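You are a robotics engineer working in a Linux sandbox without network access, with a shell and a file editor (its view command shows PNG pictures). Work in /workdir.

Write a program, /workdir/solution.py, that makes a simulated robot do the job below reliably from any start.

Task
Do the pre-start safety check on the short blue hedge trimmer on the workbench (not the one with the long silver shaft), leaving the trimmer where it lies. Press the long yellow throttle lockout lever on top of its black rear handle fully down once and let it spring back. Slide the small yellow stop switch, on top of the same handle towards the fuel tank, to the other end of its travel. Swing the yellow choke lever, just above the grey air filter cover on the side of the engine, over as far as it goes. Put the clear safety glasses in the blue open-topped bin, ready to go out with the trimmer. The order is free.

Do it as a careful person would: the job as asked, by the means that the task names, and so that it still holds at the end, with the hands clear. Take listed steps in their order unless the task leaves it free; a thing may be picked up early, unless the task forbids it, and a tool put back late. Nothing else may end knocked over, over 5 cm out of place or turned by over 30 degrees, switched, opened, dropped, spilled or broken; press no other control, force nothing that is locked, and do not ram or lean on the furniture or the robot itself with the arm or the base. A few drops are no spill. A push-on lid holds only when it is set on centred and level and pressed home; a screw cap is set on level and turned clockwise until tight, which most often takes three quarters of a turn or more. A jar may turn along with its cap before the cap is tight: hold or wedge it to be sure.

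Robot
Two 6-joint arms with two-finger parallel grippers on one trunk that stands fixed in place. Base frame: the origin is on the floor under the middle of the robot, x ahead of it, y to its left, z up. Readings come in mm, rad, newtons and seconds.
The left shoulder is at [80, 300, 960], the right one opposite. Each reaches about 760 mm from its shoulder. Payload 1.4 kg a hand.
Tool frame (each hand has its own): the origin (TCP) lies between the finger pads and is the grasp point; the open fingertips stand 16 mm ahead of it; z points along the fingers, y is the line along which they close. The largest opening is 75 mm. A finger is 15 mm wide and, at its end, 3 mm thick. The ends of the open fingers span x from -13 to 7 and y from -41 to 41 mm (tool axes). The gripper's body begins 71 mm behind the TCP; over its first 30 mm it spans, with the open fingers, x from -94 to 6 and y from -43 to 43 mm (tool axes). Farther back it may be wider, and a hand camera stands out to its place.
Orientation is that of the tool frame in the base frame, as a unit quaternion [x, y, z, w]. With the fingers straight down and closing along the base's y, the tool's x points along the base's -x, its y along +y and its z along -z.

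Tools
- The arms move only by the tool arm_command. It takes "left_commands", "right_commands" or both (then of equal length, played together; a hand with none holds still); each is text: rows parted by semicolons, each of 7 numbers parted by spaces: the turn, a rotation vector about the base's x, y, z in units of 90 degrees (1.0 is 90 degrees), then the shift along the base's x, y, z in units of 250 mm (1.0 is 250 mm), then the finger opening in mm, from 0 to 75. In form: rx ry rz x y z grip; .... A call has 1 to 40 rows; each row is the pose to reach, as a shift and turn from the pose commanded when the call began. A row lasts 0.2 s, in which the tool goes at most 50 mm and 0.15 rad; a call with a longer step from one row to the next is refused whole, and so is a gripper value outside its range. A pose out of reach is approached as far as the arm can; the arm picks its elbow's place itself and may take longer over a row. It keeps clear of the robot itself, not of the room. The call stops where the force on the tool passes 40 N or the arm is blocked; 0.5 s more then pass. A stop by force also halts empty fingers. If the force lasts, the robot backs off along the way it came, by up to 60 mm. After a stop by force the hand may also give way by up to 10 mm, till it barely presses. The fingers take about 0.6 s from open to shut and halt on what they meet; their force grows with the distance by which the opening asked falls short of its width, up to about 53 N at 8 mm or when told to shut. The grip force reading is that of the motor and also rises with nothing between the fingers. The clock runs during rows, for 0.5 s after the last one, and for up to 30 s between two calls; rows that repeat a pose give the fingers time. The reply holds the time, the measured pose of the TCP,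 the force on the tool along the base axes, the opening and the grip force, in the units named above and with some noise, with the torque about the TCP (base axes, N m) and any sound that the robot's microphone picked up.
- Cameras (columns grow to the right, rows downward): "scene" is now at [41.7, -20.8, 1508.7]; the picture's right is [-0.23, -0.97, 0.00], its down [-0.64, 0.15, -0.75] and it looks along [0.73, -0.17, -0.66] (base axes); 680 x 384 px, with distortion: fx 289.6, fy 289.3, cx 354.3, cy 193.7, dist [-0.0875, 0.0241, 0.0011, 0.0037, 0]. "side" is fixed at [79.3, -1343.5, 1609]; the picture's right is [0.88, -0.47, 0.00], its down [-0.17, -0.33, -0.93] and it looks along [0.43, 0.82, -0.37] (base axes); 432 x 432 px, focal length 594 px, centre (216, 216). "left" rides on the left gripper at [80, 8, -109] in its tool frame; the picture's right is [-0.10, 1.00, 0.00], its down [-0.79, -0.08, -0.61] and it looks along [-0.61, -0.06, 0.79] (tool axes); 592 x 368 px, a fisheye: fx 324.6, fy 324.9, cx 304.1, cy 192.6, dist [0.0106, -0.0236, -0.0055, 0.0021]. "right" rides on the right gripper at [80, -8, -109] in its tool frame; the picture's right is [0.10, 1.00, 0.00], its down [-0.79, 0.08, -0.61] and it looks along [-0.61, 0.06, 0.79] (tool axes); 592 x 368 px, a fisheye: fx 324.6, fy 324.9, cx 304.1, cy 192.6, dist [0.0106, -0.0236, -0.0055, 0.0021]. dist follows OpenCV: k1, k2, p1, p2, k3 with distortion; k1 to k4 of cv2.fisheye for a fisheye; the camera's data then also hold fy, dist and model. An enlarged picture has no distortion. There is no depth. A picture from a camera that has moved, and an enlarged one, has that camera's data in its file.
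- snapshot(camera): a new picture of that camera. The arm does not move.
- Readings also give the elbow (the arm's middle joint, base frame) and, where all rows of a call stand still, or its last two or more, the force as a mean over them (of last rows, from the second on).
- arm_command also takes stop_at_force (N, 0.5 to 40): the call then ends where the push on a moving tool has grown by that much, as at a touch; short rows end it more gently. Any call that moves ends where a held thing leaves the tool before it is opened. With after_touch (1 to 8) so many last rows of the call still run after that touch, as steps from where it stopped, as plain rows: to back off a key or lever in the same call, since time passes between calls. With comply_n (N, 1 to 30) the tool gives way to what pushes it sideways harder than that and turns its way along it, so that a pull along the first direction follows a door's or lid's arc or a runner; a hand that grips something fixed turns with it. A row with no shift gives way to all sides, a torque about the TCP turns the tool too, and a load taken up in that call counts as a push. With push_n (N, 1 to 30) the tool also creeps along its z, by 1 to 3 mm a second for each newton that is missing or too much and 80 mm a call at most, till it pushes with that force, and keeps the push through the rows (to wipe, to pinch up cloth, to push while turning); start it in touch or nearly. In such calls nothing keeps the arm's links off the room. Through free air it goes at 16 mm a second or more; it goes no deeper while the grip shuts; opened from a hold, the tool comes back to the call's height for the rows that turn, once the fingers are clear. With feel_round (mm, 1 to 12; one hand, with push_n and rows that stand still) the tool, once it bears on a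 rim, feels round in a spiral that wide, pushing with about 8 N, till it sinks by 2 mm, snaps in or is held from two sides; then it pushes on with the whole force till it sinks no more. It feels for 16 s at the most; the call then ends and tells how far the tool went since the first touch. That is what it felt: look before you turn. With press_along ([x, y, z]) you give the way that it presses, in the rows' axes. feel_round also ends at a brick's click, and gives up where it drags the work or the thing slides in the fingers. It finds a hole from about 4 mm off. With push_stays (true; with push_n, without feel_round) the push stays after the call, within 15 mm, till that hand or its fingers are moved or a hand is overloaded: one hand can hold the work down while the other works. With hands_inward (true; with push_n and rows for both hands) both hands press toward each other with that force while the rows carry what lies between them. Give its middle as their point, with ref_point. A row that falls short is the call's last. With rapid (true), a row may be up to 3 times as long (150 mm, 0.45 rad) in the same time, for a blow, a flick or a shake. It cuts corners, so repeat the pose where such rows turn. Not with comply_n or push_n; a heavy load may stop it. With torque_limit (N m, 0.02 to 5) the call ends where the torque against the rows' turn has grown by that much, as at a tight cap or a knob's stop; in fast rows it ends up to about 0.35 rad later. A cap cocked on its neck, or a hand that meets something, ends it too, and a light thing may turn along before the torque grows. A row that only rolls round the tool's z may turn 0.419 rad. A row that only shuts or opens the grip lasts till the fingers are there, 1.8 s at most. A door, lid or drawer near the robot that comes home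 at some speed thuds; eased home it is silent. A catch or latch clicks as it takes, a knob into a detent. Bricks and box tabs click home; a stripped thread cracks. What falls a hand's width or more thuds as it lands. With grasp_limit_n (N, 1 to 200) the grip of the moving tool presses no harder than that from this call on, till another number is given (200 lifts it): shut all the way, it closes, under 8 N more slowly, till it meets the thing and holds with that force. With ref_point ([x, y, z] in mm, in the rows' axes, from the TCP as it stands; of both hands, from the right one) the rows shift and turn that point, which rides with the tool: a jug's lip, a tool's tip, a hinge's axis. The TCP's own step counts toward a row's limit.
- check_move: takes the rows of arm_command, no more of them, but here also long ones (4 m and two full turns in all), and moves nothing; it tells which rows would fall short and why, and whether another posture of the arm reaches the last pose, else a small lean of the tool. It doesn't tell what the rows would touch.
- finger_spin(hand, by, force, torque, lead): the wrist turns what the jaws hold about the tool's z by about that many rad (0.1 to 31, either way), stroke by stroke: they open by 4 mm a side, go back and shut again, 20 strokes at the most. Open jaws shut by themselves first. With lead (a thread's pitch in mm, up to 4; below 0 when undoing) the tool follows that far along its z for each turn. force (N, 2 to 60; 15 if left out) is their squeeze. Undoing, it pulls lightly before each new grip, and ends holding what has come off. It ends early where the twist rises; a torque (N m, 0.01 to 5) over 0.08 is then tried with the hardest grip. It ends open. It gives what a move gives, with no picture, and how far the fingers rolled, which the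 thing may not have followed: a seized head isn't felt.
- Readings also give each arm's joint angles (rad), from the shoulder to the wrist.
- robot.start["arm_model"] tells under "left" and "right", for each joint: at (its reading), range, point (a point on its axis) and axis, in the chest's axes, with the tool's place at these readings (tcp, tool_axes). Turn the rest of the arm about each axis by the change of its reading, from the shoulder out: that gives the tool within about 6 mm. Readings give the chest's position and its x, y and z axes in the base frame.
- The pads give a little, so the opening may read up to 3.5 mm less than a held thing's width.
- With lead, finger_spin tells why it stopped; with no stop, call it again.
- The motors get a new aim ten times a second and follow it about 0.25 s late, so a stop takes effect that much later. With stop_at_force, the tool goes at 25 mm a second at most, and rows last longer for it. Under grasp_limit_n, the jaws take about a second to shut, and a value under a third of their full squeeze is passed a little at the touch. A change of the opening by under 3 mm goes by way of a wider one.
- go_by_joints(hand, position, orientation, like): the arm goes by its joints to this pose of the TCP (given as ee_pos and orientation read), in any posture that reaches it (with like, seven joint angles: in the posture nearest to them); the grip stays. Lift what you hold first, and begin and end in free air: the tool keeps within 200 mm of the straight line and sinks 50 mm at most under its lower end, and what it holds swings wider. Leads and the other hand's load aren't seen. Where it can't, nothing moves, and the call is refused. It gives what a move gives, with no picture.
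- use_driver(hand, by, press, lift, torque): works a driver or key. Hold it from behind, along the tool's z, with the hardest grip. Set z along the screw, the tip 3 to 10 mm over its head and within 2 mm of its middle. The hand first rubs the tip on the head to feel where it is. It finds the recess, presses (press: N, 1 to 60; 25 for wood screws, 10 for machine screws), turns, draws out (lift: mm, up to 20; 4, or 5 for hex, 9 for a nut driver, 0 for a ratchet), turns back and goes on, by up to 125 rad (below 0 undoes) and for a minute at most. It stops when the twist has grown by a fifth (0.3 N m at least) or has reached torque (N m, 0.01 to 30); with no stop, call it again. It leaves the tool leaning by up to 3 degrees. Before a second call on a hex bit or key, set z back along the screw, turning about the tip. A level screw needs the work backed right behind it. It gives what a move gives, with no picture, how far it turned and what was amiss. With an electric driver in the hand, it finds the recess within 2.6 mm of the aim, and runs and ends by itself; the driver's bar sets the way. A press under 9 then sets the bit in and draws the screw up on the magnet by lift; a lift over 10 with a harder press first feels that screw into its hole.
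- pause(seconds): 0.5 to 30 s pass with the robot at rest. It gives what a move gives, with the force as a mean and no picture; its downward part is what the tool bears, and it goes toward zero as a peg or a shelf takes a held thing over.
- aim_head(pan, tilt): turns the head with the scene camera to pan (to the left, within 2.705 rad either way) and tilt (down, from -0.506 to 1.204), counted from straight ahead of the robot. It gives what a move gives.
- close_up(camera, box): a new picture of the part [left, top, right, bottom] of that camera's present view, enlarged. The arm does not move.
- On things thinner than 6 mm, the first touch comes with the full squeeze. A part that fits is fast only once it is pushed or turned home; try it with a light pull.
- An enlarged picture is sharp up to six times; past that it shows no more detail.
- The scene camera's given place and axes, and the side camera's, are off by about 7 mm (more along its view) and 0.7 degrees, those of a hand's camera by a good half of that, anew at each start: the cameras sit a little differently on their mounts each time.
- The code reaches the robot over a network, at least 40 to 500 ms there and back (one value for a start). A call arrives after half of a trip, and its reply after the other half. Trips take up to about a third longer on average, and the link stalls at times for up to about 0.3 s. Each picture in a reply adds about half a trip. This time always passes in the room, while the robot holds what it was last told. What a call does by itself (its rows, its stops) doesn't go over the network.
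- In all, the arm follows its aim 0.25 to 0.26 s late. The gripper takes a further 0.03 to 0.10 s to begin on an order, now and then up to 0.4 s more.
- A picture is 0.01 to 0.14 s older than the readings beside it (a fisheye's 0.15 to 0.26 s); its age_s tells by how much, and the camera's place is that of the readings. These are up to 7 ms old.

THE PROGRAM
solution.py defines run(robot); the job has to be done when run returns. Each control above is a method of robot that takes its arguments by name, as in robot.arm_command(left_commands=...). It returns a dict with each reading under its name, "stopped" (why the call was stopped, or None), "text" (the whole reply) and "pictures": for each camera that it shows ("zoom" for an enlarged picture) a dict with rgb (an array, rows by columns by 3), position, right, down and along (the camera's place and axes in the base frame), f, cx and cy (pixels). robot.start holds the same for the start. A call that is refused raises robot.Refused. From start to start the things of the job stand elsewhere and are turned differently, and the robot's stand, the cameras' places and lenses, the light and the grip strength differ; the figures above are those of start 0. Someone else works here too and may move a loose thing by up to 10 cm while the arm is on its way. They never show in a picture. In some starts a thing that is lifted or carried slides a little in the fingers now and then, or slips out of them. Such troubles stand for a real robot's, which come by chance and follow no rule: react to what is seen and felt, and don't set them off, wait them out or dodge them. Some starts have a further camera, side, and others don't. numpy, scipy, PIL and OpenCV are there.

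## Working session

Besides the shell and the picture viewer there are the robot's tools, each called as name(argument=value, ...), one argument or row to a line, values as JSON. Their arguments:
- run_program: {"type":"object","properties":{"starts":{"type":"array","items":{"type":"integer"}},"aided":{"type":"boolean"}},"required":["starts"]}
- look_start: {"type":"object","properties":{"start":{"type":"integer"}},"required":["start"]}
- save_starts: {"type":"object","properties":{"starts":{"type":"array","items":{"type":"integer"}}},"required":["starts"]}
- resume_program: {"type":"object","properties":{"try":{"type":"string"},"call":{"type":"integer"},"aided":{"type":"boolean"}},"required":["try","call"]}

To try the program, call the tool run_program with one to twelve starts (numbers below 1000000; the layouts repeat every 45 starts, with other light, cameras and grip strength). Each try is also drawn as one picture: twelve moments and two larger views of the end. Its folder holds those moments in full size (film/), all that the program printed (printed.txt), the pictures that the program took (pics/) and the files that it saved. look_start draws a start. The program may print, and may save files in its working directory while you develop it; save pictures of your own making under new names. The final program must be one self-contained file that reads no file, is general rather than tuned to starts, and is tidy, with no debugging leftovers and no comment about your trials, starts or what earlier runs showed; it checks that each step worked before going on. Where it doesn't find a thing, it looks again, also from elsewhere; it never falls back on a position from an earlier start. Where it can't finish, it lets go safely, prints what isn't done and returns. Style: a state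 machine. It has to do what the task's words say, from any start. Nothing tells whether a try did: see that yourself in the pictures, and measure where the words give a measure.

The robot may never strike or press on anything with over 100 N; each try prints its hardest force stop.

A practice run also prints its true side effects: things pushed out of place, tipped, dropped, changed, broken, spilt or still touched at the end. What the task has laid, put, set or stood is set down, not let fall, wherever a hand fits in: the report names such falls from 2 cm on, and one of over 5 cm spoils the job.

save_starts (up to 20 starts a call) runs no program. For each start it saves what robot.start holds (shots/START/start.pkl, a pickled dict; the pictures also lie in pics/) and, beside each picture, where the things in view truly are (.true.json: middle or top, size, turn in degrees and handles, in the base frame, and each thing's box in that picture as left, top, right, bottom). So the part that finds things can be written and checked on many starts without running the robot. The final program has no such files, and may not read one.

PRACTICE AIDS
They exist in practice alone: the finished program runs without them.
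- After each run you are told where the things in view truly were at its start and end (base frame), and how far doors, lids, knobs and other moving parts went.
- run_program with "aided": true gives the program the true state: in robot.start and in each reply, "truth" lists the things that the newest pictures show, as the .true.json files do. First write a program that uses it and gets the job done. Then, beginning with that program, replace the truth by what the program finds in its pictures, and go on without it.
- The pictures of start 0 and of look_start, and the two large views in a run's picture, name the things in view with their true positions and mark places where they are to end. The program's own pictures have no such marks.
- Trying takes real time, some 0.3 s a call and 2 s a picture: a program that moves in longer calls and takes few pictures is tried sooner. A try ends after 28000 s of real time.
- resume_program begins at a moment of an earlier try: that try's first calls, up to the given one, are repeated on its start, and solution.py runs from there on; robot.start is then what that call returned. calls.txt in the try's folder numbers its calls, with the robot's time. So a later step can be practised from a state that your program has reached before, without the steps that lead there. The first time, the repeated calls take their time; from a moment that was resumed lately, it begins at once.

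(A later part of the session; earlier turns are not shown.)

```bash
cd /workdir/dev; ls; wc -l src/*; cat build.sh; cat xg.py; cat src/50_job.py
```

```text
ba.pkl
ba.py
ba0.pkl
bd.py
be.py
bh.py
bh2.py
bh3.py
bm.py
bn0.py
bn1.py
bn2.py
bn3.py
build.sh
c1.py
c2.py
c3.py
c4.py
c5.py
c6.py
c7.py
carve.py
dr.py
e1.py
e10.py
e2.py
e3.py
e4.py
e5.py
e6.py
e7.py
e8.py
e9.py
ed.py
full.py
g2.py
gauge.py
gc.py
gl.pkl
gl0.py
gl1.py
gl2.py
gs.py
gt.py
hb.pkl
hb.py
hb2.py
lay.py
lay2.py
lg.py
lh.py
lib0.py
lib1.py
lib2.py
lv.py
m0.png
m1.png
m2.png
m3.png
mont.py
nt.sh
old_40_job.py
ov.py
pl0.py
pl1.py
pl2.py
pl3.py
pl4.py
pl5.py
ps.py
reach.py
reach2.py
reach3.py
reg.py
screws.pkl
screws.py
sfm.py
sfm2.py
sfm3.py
sfm4.py
sfm_m.pkl
sfm_x.pkl
shapes.pkl
shp.py
sm.py
sol.py
src
src_024
src_027
src_031
src_032pre
src_036
t.py
t1.py
t2.py
t3.py
t4.py
t5.py
t6.py
t7.py
t8.py
t9.py
tab.py
truth.py
v.png
vp.py
vw.py
wd.py
xc.py
xg.py
xr.py
  256 src/10_geom.py
  134 src/15_fit.py
   95 src/20_trimmer.py
  136 src/25_things.py
  271 src/30_arm.py
  200 src/35_find.py
  196 src/38_plan.py
   38 src/39_controls.py
  437 src/50_job.py
   23 src/90_dev.py
 1786 total
#!/bin/bash
# usage: build.sh [experiment.py]  (keeps #DEV lines)   |   build.sh final
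cd /workdir/dev
if [ "$1" = final ]; then cat src/*.py | grep -v '#DEV' > ../solution.py
else cat src/*.py $1 > ../solution.py; fi
cat src/*.py > sol.py
python3 -m py_compile ../solution.py
Job.TASKS = {"glasses": "glasses"}
_init = Job.__init__
def __init__(self, robot):
    _init(self, robot); self.tries.update(lever=9, switch=9, choke=9); self.done["lever"] = True
Job.__init__ = __init__


# ---------------------------------------------------------------- the job

class Job:
    """A state machine: each state is a method that returns the next one, or None at the end."""

    TASKS = {"glasses": "putting the safety glasses in the bin", "lever": "pressing the throttle lockout lever",
             "switch": "sliding the stop switch", "choke": "swinging the choke lever"}
    TRIES = 6        # for each task
    PATIENCE = 16    # troubles in all

    def __init__(self, robot):
        self.robot = robot
        self.arms = [Arm(robot, side) for side in ("left", "right")]
        self.head = Head(robot)
        self.things = self.trimmer, self.bin, self.glasses = Trimmer(), Bin(), Glasses()
        self.done = dict.fromkeys(self.TASKS, False)
        self.tries, self.troubles = collections.Counter(), 0
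        self.sighted = {}       # where each thing was found
        self.arm = None         # the arm at work
        self.plan = None        # how it is to take the glasses to the bin
        self.taken_at = None    # where it picked them up, while it holds them

    # ---- states

    def stow(self):
        """Brings the hands up from in front of the bench."""
        self.trimmer.pose = self.trimmer.guess(self.head.view)
        for arm in self.arms:
            x, y, z = arm.pose.p
            arm.move(Pose(arm.pose.R, [x - 15, y, max(z, BENCH_Z + 90)]))
            arm.play(arm.path((arm.posture_at(arm.pose)[0], *FOLDED)))
        return self.survey

    def survey(self):
        """Rests the arms, finds the trimmer and reads how its switch and choke stand."""
        for arm in self.arms:
            self.clear_view(arm)
        self.arm = None
        self.head.face(self.work_area().mean(0))
        if not self.find(self.trimmer, self.wide_views()):
            raise Trouble("the trimmer could not be found")
        self.done.update({name: self.trimmer.states[name] > 0.91 for name in ("switch", "choke")})
        return self.next_task

    def next_task(self):
        states = {"glasses": self.find_glasses, "lever": self.press_lever,
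                  "switch": self.slide_switch, "choke": self.swing_choke}
        for task, state in states.items():
            if not self.done[task] and self.tries[task] < self.TRIES:
                self.tries[task] += 1
                note("TASK", task, self.tries[task])  #DEV
                return state
        return self.finish

    def find_glasses(self):
        self.glasses.pose = None
        if not self.find(self.bin, self.wide_views()):
            raise Trouble("the bin could not be found")
        if self.find(self.glasses, self.close_views()) and not self.bin.holds(self.glasses.pose(GLASSES_MIDDLE)):
            return self.plan_glasses
        return self.inspect_bin

    def plan_glasses(self):
        room, glasses = self.room(self.glasses), self.glasses.pose
        spots = free_spots(bench_edge(self.head.face(glasses.p), self.trimmer.pose), room, glasses)
        self.plan = Transfer(self.arms_near(self.bin), room, glasses, self.bin.pose, spots)
        self.take_up(self.plan.arm)
        return self.pick_glasses

    def pick_glasses(self):
        arm, glasses, plan = self.arm, self.glasses, self.plan
        planned, frame = glasses.pose @ plan.grip, turn("x", plan.rest)
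        self.travel(arm, arm.posture_at(held_off(planned, STAND_OFF)), plan.gap)
        self.look(glasses, plan.grip.p, 24)
        self.bring(glasses, held_off(plan.grip, 32, frame[2]), vec(6, 3.5, 4), frame=frame)
        self.bring(glasses, plan.grip, vec(6, 5, 4), step=10, frame=frame)
        arm.set_fingers(0, 15)
        note("gap", arm.gap)  #DEV
        if arm.gap < EMPTY_GAP:
            raise Trouble("the fingers missed the glasses")
        arm.trail, self.taken_at = [], arm.pose
        arm.move(arm.raised(arm.pose, 55), step=15)
        self.check_load(arm.look())
        if not plan.stage:
            return self.carry_glasses
        self.set_down(plan.stage.shifted(self.taken_at.p - planned.p))
        return self.survey

    def carry_glasses(self):
        """Takes the glasses to where the hand has a good view of the bin."""
        arm = self.arm
        hover = arm.posture_at(self.plan.over_bin(160))
        self.check_load(self.view_bin(lambda pose: norm(arm.posture_at(pose) - hover)))
        self.aim_release(0.7)
        return self.place_glasses

    def place_glasses(self):
        """Comes down in steps, checking the glasses and the bin at each one."""
        arm, plan = self.arm, self.plan
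        self.travel(arm, arm.posture_at(plan.over_bin(150)))
        for above, height in itertools.pairwise((150, 150, 95, 45)):
            arm.move(plan.over_bin(above), plan.over_bin(height), step=15)
            arm.mark()
            view = arm.look()
            self.check_load(view)
            if self.bin_was_moved():
                arm.retrace()
                plan.renew(self.room(self.glasses), self.bin.pose)
                return self.carry_glasses
            if self.bin.track(view, 20):
                self.aim_release(0.3)
        self.let_go(plan.over_bin(45), plan.over_bin(-5))
        return self.inspect_bin

    def inspect_bin(self):
        self.take_up(self.arms_near(self.bin)[0])
        view = self.view_bin(lambda pose: -self.bin.floor_seen(pose(HAND_CAMERA)), 75)
        self.done["glasses"] = self.bin.shows_contents(view)
        note(GLASSES_TRUE())  #DEV
        if not self.done["glasses"]:
            raise Trouble("the glasses are not seen in the bin")
        return self.next_task

    def press_lever(self):
        arm, trimmer = self.approach("lever", LEVER_GAP), self.trimmer
        for force in (12, 25):
            arm.set_fingers(0, force)
            self.done["lever"] = abs(arm.gap - HANDLE_GAP) < 4 and not trimmer.lever_is_up(arm.look())
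            note("gap", arm.gap, self.done["lever"], TRUE())  #DEV
            if self.done["lever"]:
                break
        arm.set_fingers(LEVER_GAP)
        arm.retrace()
        if not self.done["lever"]:
            raise Trouble("the lockout lever did not go all the way down")
        if not trimmer.lever_is_up(self.look(trimmer, PARTS["lever"][0].mean(0), 8)):
            raise Trouble("the lockout lever was not seen to spring back")
        return self.next_task

    def slide_switch(self):
        arm, trimmer = self.approach("switch", SWITCH_GAP), self.trimmer
        arm.set_fingers(0, 10)
        note("gap", arm.gap)  #DEV
        arm.set_fingers(SWITCH_GAP - 6)
        arm.retrace()
        view = self.look(trimmer, PARTS["switch"][0].mean(0), 8, unsure=["switch"])
        trimmer.states["switch"] = trimmer.state_of(view, "switch")
        self.done["switch"] = trimmer.states["switch"] > 0.8
        if not self.done["switch"]:
            raise Trouble("the stop switch did not go all the way")
        return self.next_task

    def swing_choke(self):
        """Leans the finger on the lever's end and draws it outwards at an even height; the survey checks it."""
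        arm, frame = self.approach("choke", CHOKE_GAP), self.trimmer.pose
        del arm.trail[1:]    # straight out afterwards, so as not to brush the lever back
        hooked = arm.pose.turned(rotation(np.radians(8) * frame.R[:, 0]), arm.pose(RIGHT_TIP))
        arm.move(hooked.shifted((30 - 12 * self.trimmer.states["choke"]) * frame.R[:, 1]), step=6)
        for x in range(-68, -97, -3):
            tip = frame.local(arm.pose(RIGHT_TIP))
            note("  push", tip.round(), arm.force.round())  #DEV
            push = np.clip([x - tip[0], 2, CHOKE_HEIGHT - tip[2]], [-5, 0, -3], [0, 2, 1])
            arm.move(arm.pose.shifted(frame.R @ push))
        arm.move(arm.pose.shifted(-15 * frame.R[:, 0]), step=8)
        arm.retrace()
        return self.survey

    def recover(self):
        """Lets go safely and backs away."""
        if self.arm:
            if self.arm.gap < EMPTY_GAP:
                self.taken_at = None
            if not self.taken_at and self.arm.grip == 0:
                self.arm.set_fingers(min(75, self.arm.gap + 18))
            self.arm.retrace()
            if self.taken_at:
                self.set_down(self.taken_at)
        return self.survey if self.troubles < self.PATIENCE else self.finish

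    def finish(self):
        if self.arm:
            self.travel(self.arm, self.arm.rests[0])
        return None

    def state_after(self, trouble):
        print(f"Trouble: {trouble}.")
        note("TROUBLE", trouble)  #DEV
        self.troubles += 1
        return self.recover if self.troubles < self.PATIENCE + 3 else None

    def report(self):
        undone = [words for task, words in self.TASKS.items() if not self.done[task]]
        print(f"Not done: {'; '.join(undone)}." if undone else "The whole job is done.")

    # ---- looking round

    def find(self, thing, views):
        if any(thing.search(view, self.head) for view in views):
            self.sighted[thing] = thing.pose
            return True
        return False

    def work_area(self):
        """Points round the trimmer and what lies near it, which the head should be able to see."""
        return self.trimmer.pose(grid_of([-200, 0], np.linspace(-650, 200, 8), [40]))

    def wide_views(self):
        yield self.head.view
        for heading in (0, -45, 45, -80, 80):
            yield self.head.face(turn("z", heading) @ [650, 0, BENCH_Z])

    def close_views(self):
        """Enlarged views of the bench, starting from between the trimmer and the bin."""
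        middle = (self.trimmer.pose.p + self.bin.pose.p) / 2 - 120 * self.trimmer.pose.R[:, 0]
        for offset in sorted(grid_of([0, 250], span(700, 350), [0]), key=norm):
            yield self.head.zoom(middle + self.trimmer.pose.R @ offset, 620)

    def viewpoints(self, point, rises, distances, turns=(0,), rolls=(0,)):
        """Poses in free air and easy reach from which the hand's camera shows the point beyond the fingertips."""
        arm, (rise, distance, aside, roll) = self.arm, grid_of(rises, distances, turns, rolls).T
        sight = tool_axes(bearing(point - arm.base) + aside, rise, roll)
        axes = sight @ turn("y", 20)
        poses = Pose(axes, point - distance[:, None] * sight[:, :, 2] - axes @ HAND_CAMERA)
        poses = poses[(arm.ease(poses) > 8) & (arm.posture_at(poses)[:, 2] > 42) & (self.leeways(arm, poses).min(0) > 45)]
        if not len(poses.p):
            raise Trouble("there is no place for the hand to look from")
        return poses

    # ---- moving about

    def room(self, *without):
        return [BENCH] + [(thing.pose, thing.boxes) for thing in self.things
                          if thing.pose and thing not in without]

    def leeways(self, arm, poses):
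        """How near the arm and its load come to each thing (rows) at each of the poses (columns)."""
        laden = arm is self.arm and self.taken_at
        centres, radii = arm.spheres(poses, 0 if laden else max(arm.gap, 40))
        if laden:
            centres, radii = np.hstack([centres, poses(self.plan.load(GLASSES))]), np.r_[radii, np.full(len(GLASSES), 2)]
        room = self.room(self.bin, self.glasses if laden else None)
        room += [(self.bin.pose, BIN_BLOCK)] if self.bin.pose else []
        return np.array([clearance([item], centres, radii) for item in room])

    def travel(self, arm, posture, grip=None):
        """To the posture, by that one of several ways which best keeps clear of things."""
        ends = np.array([arm.posture_at(arm.pose), posture], float)
        if not np.isfinite(ends).all():
            raise Trouble(f"the place is out of the {arm.side} arm's reach")
        ways = [[*(ends - np.outer(lifts, np.eye(6)[1])), posture] for lifts in grid_of(*[[0, 8, 16, 28]] * 2)]
        if not self.taken_at:
            ways += [[(ends[1, 0], *FOLDED), posture], [*[(swing, *FOLDED) for swing in ends[:, 0]], posture]]

        def cost(path):
            return (np.maximum(60 - self.leeways(arm, path), 0) ** 2).sum() + 60 * len(path.p)

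        best = min((arm.path(*way) for way in ways), key=cost)
        note("  travel", arm.side, len(best.p), self.leeways(arm, best).min(1).round())  #DEV
        arm.play(best, grip)

    def clear_view(self, arm):
        """Rests the arm where it hides least of the work from the head."""
        sights = np.linspace(self.head.view.eye, self.work_area(), 25)

        def hiding(posture):
            pose, joints = arm.forward(vec(*posture))
            links = np.vstack([np.linspace(arm.base, joints[0], 4), arm.spheres(pose, 0)[0][::3]])
            return self.leeways(arm, pose).min() < 50, (norm(sights[:, :, None] - links).min((0, 2)) < 90).sum()

        self.rest(arm, min(arm.rests, key=hiding))

    def rest(self, arm, posture):
        if np.abs(arm.posture_at(arm.pose) - posture).max() > 5:
            self.travel(arm, posture)

    def arms_near(self, thing):
        return sorted(self.arms, key=lambda arm: norm(thing.pose.p - arm.base))

    def take_up(self, arm):
        """Makes this the arm at work and folds the other one aside."""
        if arm is not self.arm:
            other, = set(self.arms) - {arm}
            self.rest(other, other.rests[0])
            self.arm = arm
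            ARM[0] = arm  #DEV
        if arm.camera_shift is None:
            self.calibrate(arm)
        return arm

    def calibrate(self, arm):
        """Holds the open hand up against the ceiling to find where its camera sits."""
        for swing in (0, 25, -25):
            self.travel(arm, (self.trimmer.pose.yaw + swing, *RAISED), 75)
            picture = self.robot.close_up(camera=arm.side, box=[174, 20, 434, 280])["pictures"]["zoom"]
            shift = camera_shift(View(picture), arm.pose, arm.gap)
            note("shift", arm.side, shift if shift is None else shift.round(1))  #DEV
            if shift is not None and norm(shift) < 20:
                arm.camera_shift = shift
                return
        raise Trouble(f"the {arm.side} camera does not show the fingertips")

    # ---- working by the hand's camera

    def look(self, thing, target, reach=0, **options):
        view = self.arm.look()
        if not thing.track(view, target, reach, **options):
            raise Trouble(f"the {thing.name} could not be recognised from the hand")
        return view

    def bring(self, thing, goal, tolerance, step=15, frame=np.eye(3)):
        """Brings the hand to a pose in the thing's frame, correcting by sight; `frame` turns that to the tolerance's."""
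        arm, strain = self.arm, np.zeros(3)

        def error(pose):
            return frame @ (goal(TIP) - thing.pose.local(pose(TIP)))

        arm.mark()
        for attempt in range(15):
            before = norm(error(arm.pose))
            pose = arm.pointing_at(thing.pose(goal(TIP)))
            if attempt == 0 or (np.abs(error(pose)) > 0.8 * tolerance).any():
                pose = thing.pose @ goal
            arm.move(pose, step=step)
            strain = strain + error(arm.pose) if norm(error(arm.pose)) > 0.7 * before else np.zeros(3)
            if attempt > 2: note("   err", error(arm.pose).round(1))  #DEV
            if norm(strain) > 14:
                break
            if attempt % 3 == 2 or (np.abs(error(arm.pose)) < 0.8 * tolerance).all():
                self.look(thing, goal(TIP))
                if (np.abs(error(arm.pose)) < tolerance).all():
                    return
        raise Trouble(f"the hand could not be lined up with the {thing.name}")

    def approach(self, control, grip):
        """Takes the arm that reaches the control best along its route; returns that arm."""
        trimmer, (route_of, skews) = self.trimmer, ROUTES[control]

        def comfort(option):
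            arm, skew = option
            ease = min(arm.ease(self.sighted[trimmer] @ pose) for pose, _ in route_of(skew))
            return min(ease, 12) - abs(skew) / 3 + (arm is self.arm)

        arm, skew = max(itertools.product(self.arms, skews), key=comfort)
        note(control, arm.side, skew, round(comfort((arm, skew))))  #DEV
        route = route_of(skew)
        target = route[-1][0](TIP)
        if norm(self.take_up(arm).pose.p - trimmer.pose(target)) > 160:
            trimmer.pose, middle = self.sighted[trimmer], target * [1, 0.75, 0.85]
            poses = self.viewpoints(trimmer.pose(middle), (20, 10, 30), (330, 380, 290, 450))
            self.travel(arm, arm.posture_at(poses[0]), grip)
            self.look(trimmer, middle, 45)
        self.travel(arm, arm.posture_at(trimmer.pose @ route[0][0]), grip)
        self.look(trimmer, target, 15)
        for pose, tolerance in route[1:]:
            self.bring(trimmer, pose, tolerance, step=max(6, min(15, norm(trimmer.pose(pose.p) - arm.pose.p) / 3)))
        return arm

    # ---- handling the glasses

    def view_bin(self, cost, grip=None):
        """A picture in which the hand has recognised the bin, from a viewpoint of low cost."""
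        arm, middle = self.arm, self.bin.pose([0, 0, 45])
        poses = self.viewpoints(middle, range(20, 90, 8), (280, 320, 360, 410), span(45, 15), span(90, 30))
        for pose in sorted(poses, key=cost)[:60:20]:
            self.travel(arm, arm.posture_at(pose), grip)
            view = arm.look()
            if self.bin.track(view, 110):
                return view
        raise Trouble("the bin could not be recognised from the hand")

    def bin_was_moved(self):
        """Has the head look past the arm at the bin, and notes its place if that has changed."""
        before = self.sighted[self.bin]
        view = self.head.zoom(before(BIN_MIDDLE), 680)
        self.arm.mask(view)
        pose, overlap, share = self.bin.fit(view, before, 100, span(24, 12))
        pose = grounded(view, pose, np.zeros((1, 3)))
        moved = overlap > 0.7 and share > 0.55 and norm(pose(BIN_INSIDE) - before(BIN_INSIDE)).max() > 18
        log(self.bin, view, pose, f"watch {overlap:.2f}/{share:.2f} d={norm(pose(BIN_INSIDE) - before(BIN_INSIDE)).max():.0f} {moved}", True)  #DEV
        if moved:
            self.bin.pose = self.sighted[self.bin] = pose
        return moved

    def aim_release(self, freedom):
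        """Adapts the plan to the bin as just seen. That looks tilted by as much as the hand is; the way to it is not."""
        seen, upright = self.bin.pose @ self.plan.release, turn("z", self.sighted[self.bin].yaw) @ self.bin.pose.R.T
        self.bin.pose = self.bin.pose.shifted(seen.turned(upright, self.arm.pose.p).p - seen.p)
        room = [(self.bin.pose, np.vstack([BIN_BOXES, GROUND])), (self.trimmer.pose, TRIMMER_BOXES)]
        self.plan.adapt(room, self.bin.pose, freedom)

    def check_load(self, view):
        """Makes sure that the glasses are still held, and sees how they sit in the fingers."""
        arm, glasses = self.arm, self.glasses
        note("  load", arm.gap, GLASSES_TRUE())  #DEV
        if arm.gap < EMPTY_GAP:
            raise Trouble("the glasses slipped out of the fingers")
        glasses.pose = arm.pose @ self.plan.load
        if behind_boxes(self.bin.pose.local(view.eye), self.bin.pose.local(glasses.pose(GLASSES)), BIN_BOXES).mean() < 0.1:
            glasses.track_held(view, arm.pose)
            self.plan.load = arm.pose.inverse() @ glasses.pose

    def let_go(self, above, pose):
        """Sets the glasses down at the pose, and feels just over them that they do not hang on a finger."""
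        arm = self.arm
        arm.move(above, step=15)
        for back, up in ((0, 48), (48, 0), (55, 25), (0, 0)):
            arm.steer(pose, step=8)
            note("release", (pose.p - arm.pose.p).round(1), arm.gap, arm.force); arm.look(); note(GLASSES_TRUE())  #DEV
            arm.set_fingers(self.plan.gap)
            if back or up:
                arm.steer(arm.raised(arm.pose.backed(back), up), step=10)
                arm.set_fingers(0, 15)
                note("gap", arm.gap)  #DEV
                if arm.gap < EMPTY_GAP:
                    break
        self.taken_at, self.glasses.pose = None, None
        arm.retrace()

    def set_down(self, pose):
        """Sets the glasses down on the bench, with the hand at this pose."""
        arm = self.arm
        self.travel(arm, arm.posture_at(arm.raised(pose, 80)))
        arm.mark()
        self.let_go(arm.raised(pose, 45), arm.raised(pose, -4))


def run(robot):
    job = Job(robot)
    state = job.stow
    while state:
        try:
            state = state()
        except (Trouble, robot.Refused) as trouble:
            state = job.state_after(trouble)
    job.report()
```

```bash
cd /workdir/dev; cat src/38_plan.py
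```

```text
# ---------------------------------------------------------------- planning the glasses' way
#
# A "room" is a list of (pose, boxes) to keep clear of. A "load" is the glasses' pose in the tool frame.

GROUND = vec([-2000, 2000, -2000, 2000, -500, 0])
BENCH = Pose(np.eye(3), BENCH_Z * UP), GROUND
EMPTY_GAP = 1.2
STAND_OFF = 70                  # how far back the hand first looks at the glasses
LIFTS = (12, 30, 55, 90, 130)   # the heights at which the way into the bin is checked
SLANTS = np.vstack([grid_of((0, -10, 10, -20, 20, -30, 30, -38, 38), [0]),    # how far the fingers may lean and twist
                    grid_of((0, -15, 15), (-25, 25))])                        # off the lens that they are to grip
GRIPS = {    # for each of the RESTS: where along the lens to grip, how far down the fingers, and how wide they open
    0: ((0, 16, 30, 41, 48), -6, 26), 180: ((28, 36, 44), -6, 26), 90: ((44, 50), 8, 64), -90: ((28, 36, 44), -4, 64)}


def clearance(room, centres, radii):
    gaps = [(box_distance(place.local(centres), boxes) - radii).min(-1) for place, boxes in room]
    return np.nan_to_num(np.min(gaps, 0), nan=-100)


def shortfall(value, needed, liked):
    """A cost that is mild below what is liked and steep below what is needed."""
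    return 0.6 * np.maximum(liked - value, 0) + 20 * np.maximum(needed - value, 0)


@functools.cache
def grips(rest):
    """Ways to grip the glasses from above: across the upper edge of a standing lens, or by both edges of a lying one.

    Returns the hand's poses in their frame, each at all SLANTS, and how tightly the fingers fit."""
    places, depth, gap = GRIPS[rest]
    x, flip, dip = grid_of(np.unique(np.outer(places, [-1, 1])), (0, 180), range(30, 109, 6)).T[..., None]
    brow, standing = BROW[np.abs(BROW[:, 0] - x).argmin(1), None], rest % 180 == 0
    edge = brow[..., :3] + UP * ((lens_foot(x) - brow[..., 2]) * abs(rest) / 180)[..., None]
    level = turn("z", standing * bearing(brow[..., 3:])) @ turn("x", -rest) @ turn("z", flip)
    axes = level @ turn("z", SLANTS[:, 1]) @ turn("x", SLANTS[:, 0]) @ turn("y", 90 + dip)
    hands = Pose(axes, edge + 10 * axes[:, :1, :, 2] - axes @ vec((depth - 9) / 3, 0, depth + 10))
    between = hands.local(np.vstack([BROW[:, :3], LENS_FOOT] if standing else [BROW[:, :3], LENS_FOOT, BEHIND_LENS]))
    room = np.maximum(outside_fingers(between, gap), gap / 2 - np.abs(between[..., 1])).min(-1) - 2
    if standing:
        room = np.minimum(room, outside_fingers(hands.local(BEHIND_LENS), gap).min(-1) - 3)
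    return hands, 3 * shortfall(room, 3, 9) + 0.015 * norm(SLANTS) ** 2 + 0.05 * np.abs(x)


def held_off(hands, distance, up=UP):
    """The poses drawn back along the fingers and somewhat upwards, within the plane between them."""
    return hands.shifted(distance * apply(hands.R, unit(unit(up @ hands.R * [1, 0, 1]) - 1.5 * UP)))


def bench_edge(view, trimmer):
    """A frame on the bench's front edge, with x inwards: the innermost long line at which the light drops."""
    offset, yaw = grid_of(range(-420, -110, 4), span(20, 1)).T
    frames = Pose(turn("z", trimmer.yaw + yaw), trimmer(np.outer(offset, [1, 0, 0])))
    inner, outer = (view.project(frames(grid_of([x], range(-700, 300, 16), [0]))) for x in (6, -6))
    shade = np.log(view.rgb[..., 0] + 10)
    drop = (np.clip(sample(shade, inner) - sample(shade, outer), -0.3, 0.3) * view.shows(outer)).mean(1)
    note("edge", offset[np.flatnonzero(drop >= 0.85 * drop.max())[-1]], drop.max().round(2))  #DEV
    return frames[np.flatnonzero(drop >= 0.85 * drop.max())[-1]]


def free_spots(edge, room, glasses):
    """Other poses for the glasses on the bench, safely away from its edge and clear of the things on it."""
    inwards, along, yaw = grid_of(range(50, 230, 15), span(420, 30), range(0, 360, 15)).T
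    middle, turns = glasses(GLASSES_MIDDLE) * [1, 1, 0] + BENCH_Z * UP, turn("z", yaw)
    places = edge(np.c_[inwards, edge.local(middle)[1] + along, 0 * along])
    spots = Pose(turns @ glasses.R, places + turns @ (glasses.p - middle))
    points = spots(GLASSES[::2])
    return spots[(edge.local(points)[..., 0].min(1) > 10) & (clearance(room[1:], points, 0) > 30)]


class Transfer:
    """A plan to take the glasses to the bin, with the first of the arms.

    `grip` is the hand's pose in the glasses' frame and `release` that in the bin's frame. If no grip at their
    present place suits the bin, `stage` is the hand's pose for setting them down at a handier one; that may
    fall to either arm."""

    def __init__(self, arms, room, glasses, bin_pose, spots):
        self.arm, self.room, self.bin_pose, self.rng = arms[0], room, bin_pose, np.random.default_rng(0)
        self.rest = min(RESTS, key=lambda rest: norm(turn("x", rest)[2] - glasses.R[2]))
        self.gap, self.stage = GRIPS[self.rest][2], None
        self.starts = self.hands_in_bin()
        hands, picking = grips(self.rest)[0], np.array([self.grip_costs(arm, glasses) for arm in arms])
        mover, (cost, chosen, self.release) = 0, self.best_release(picking[0].min(1))
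        note("direct", round(min(cost, 1e4)), len(spots.p))  #DEV
        spots = spots[norm(spots.p - self.arm.base) < 640]
        if cost > 65 and len(spots.p):
            spots = spots[self.rng.permutation(len(spots.p))[:300]]
            setting = np.array([[self.grip_costs(arm, spot, 5) for spot in spots] for arm in arms])
            moving = picking.min(2)[:, None] + setting.min(3)    # by arm, spot and grip
            regripping = moving.min((0, 2))[:, None] + setting[0].min(2)
            staged, second, release = self.best_release(regripping.min(0))
            note("staged", round(min(staged, 1e4)), describe(self.arm, room, None, bin_pose, hands[second, 0], hands[second, 0].inverse(), release) if release else "")  #DEV
            if staged < cost - 5:
                cost, spot = staged, regripping[:, second].argmin()
                mover, chosen = np.unravel_index(moving[:, spot].argmin(), moving[:, spot].shape)
                self.arm, self.stage = arms[mover], spots[spot] @ hands[chosen, setting[mover, spot, chosen].argmin()]
                note("stage", self.arm.side, spots[spot](GLASSES_MIDDLE).round(), round(spots[spot].yaw), self.arm.posture_at(self.stage).round())  #DEV
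        if cost > 600:
            raise Trouble("there is no way to take the glasses to the bin")
        self.grip, self.load = hands[chosen, picking[mover, chosen].argmin()], hands[chosen, 0].inverse()
        self.release_cost = cost - picking[mover, chosen].min()
        note("plan", self.rest, round(cost), round(picking[mover, chosen].min()), describe(self.arm, room, glasses, bin_pose, self.grip, self.load, self.release or self.grip))  #DEV

    def grip_costs(self, arm, glasses, slants=None):
        """How tight it is to come to each of the grips and to lift the glasses, and how poorly they are seen."""
        hands, costs = (table[:, :slants] for table in grips(self.rest))
        costs = np.where((costs < 50) & (arm.ease(glasses @ hands) > 0), costs, np.inf)
        near = np.isfinite(costs)
        if not near.any():
            return costs
        poses = glasses @ hands[near]
        way = [held_off(poses, distance) for distance in (0, 30, STAND_OFF)] + [arm.raised(poses, h) for h in (25, 55)]
        gap = np.min([clearance(self.room, *arm.spheres(pose, self.gap)) for pose in way], 0)
        eyes, lines = way[1](HAND_CAMERA), glasses(GLASSES_LINES)
        seen = arm.can_see(way[1].local(lines))
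        for place, boxes in self.room:
            seen &= ~behind_boxes(place.local(eyes)[:, None], place.local(lines), boxes)
        costs[near] += (shortfall(gap, 5, 12) + shortfall(np.min([arm.ease(pose) for pose in way], 0), 3, 9)
                        + shortfall(arm.posture_at(poses)[:, 2], 38, 56) + shortfall(30 * seen.mean(1), 15, 27)
                        + shortfall(eyes[:, 2] - BENCH_Z, 40, 90))
        return costs

    def hand_cost(self, hands):
        """How tight it is for the arm to come down to these poses in the bin; only at the end may it come close.

        The fingers should be side by side there, or the glasses would stay lying on the lower one."""
        arm, poses = self.arm, self.bin_pose @ hands
        gaps = [clearance(self.room, *arm.spheres(arm.raised(poses, h), self.gap)) for h in (0, *LIFTS)]
        return (shortfall(gaps[0], 1, 3) + shortfall(np.min(gaps[1:], 0), 8, 16) + shortfall(arm.ease(poses), 5, 8)
                + shortfall(-np.abs(elevation(poses.R[..., 1])), -24, -10))

    def load_cost(self, hands, load):
        """Rates hands at these poses in the bin: the glasses should touch the floor, keep clear of the
        walls and lie as flat as can be."""
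        points = hands(load(GLASSES))
        low = points[..., 2].min(-1) - BIN_FLOOR
        propped = hands(load(GLASSES_MIDDLE))[..., 2] - GLASSES_MIDDLE[2] - BIN_FLOOR
        inside = (vec(70, 110) - np.abs(points[..., :2]).max(-2)).min(-1)
        return (np.maximum(propped, 0) + shortfall(elevation(hands.R @ load.R @ turn("x", self.rest)[2]), 25, 40)
                + shortfall(low, 0, 2) + shortfall(-low, -12, -2) + shortfall(inside, 5, 12))

    def hands_in_bin(self, count=80000):
        """A random choice of the poses that the hand can take in or just over the bin, and their costs."""
        arm, bin_pose = self.arm, self.bin_pose
        axes = turn("z", bearing(bin_pose.p - arm.base) - bin_pose.yaw)
        for axis, low, high in (("y", 90, 195), ("x", -55, 55), ("z", -110, 110)):
            axes = axes @ turn(axis, self.rng.uniform(low, high, count))
        hands = at_tip(axes, self.rng.uniform([-62, -110, 12], [62, 105, 135], (count, 3)))
        hands = hands[(arm.ease(bin_pose @ hands) > 4) & (np.abs(elevation(hands.R[..., 1])) < 26)][:9000]
        hands = hands[clearance(self.room, *arm.spheres(bin_pose @ hands, self.gap)) > 1][:2500]
        return hands, self.hand_cost(hands)

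    def improved(self, hand, load, freedom=1.0):
        """Nudges the hand's pose in the bin towards the gentlest release; returns its cost and the pose."""
        for size in np.geomspace(freedom, 0.1, 12):
            noise = np.vstack([np.zeros(6), self.rng.normal(size=(120, 6)) * size])
            tries = at_tip(Rotation.from_rotvec(0.15 * noise[:, :3]).as_matrix() @ hand.R, hand(TIP) + 12 * noise[:, 3:])
            lifted = [self.arm.raised(self.bin_pose @ tries, height)(load(GLASSES)) for height in LIFTS]
            walls = np.min([clearance([(self.bin_pose, BIN_WALLS)], points, 2) for points in lifted], 0)
            costs = self.hand_cost(tries) + self.load_cost(tries, load) + shortfall(walls, 3, 8)
            hand = tries[costs.argmin()]
        return costs.min(), hand

    def best_release(self, grip_costs):
        """Chooses a grip together with a release; returns their cost, the grip's number and the release."""
        (hands, tightness), loads = self.starts, grips(self.rest)[0][:, 0].inverse()
        rough = {grip: tightness + self.load_cost(hands, loads[grip]) for grip in np.flatnonzero(grip_costs < 200)}
        plans = [(np.inf, 0, None)]
        for grip in sorted(rough, key=lambda grip: grip_costs[grip] + rough[grip].min())[:10] if len(tightness) else ():
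            cost, release = self.improved(hands[rough[grip].argmin()], loads[grip])
            plans.append((grip_costs[grip] + cost, grip, release))
        return min(plans, key=lambda plan: plan[0])

    def adapt(self, room, bin_pose, freedom):
        """Adapts the release to where the bin has been seen and to how the glasses sit in the fingers."""
        self.room, self.bin_pose = room, bin_pose
        cost, self.release = self.improved(self.release, self.load, freedom)
        note("replan", round(cost), describe(self.arm, room, None, bin_pose, self.load.inverse(), self.load, self.release))  #DEV
        if cost > 500:
            raise Trouble("the glasses cannot be set down gently in the bin")

    def renew(self, room, bin_pose):
        """Finds a release for the present grip after the bin has been moved."""
        self.room, self.bin_pose = room, bin_pose
        hands, tightness = self.hands_in_bin()
        starts = [self.release, *hands[np.argsort(tightness + self.load_cost(hands, self.load))[:3]]]
        cost, self.release = min((self.improved(hand, self.load) for hand in starts), key=lambda plan: plan[0])
        note("renew", round(cost), round(self.release_cost), describe(self.arm, room, None, bin_pose, self.load.inverse(), self.load, self.release))  #DEV
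        if cost > max(self.release_cost + 15, 45):
            raise Trouble("the grip does not suit the bin at its new place")

    def over_bin(self, height):
        return self.arm.raised(self.bin_pose @ self.release, height)
```

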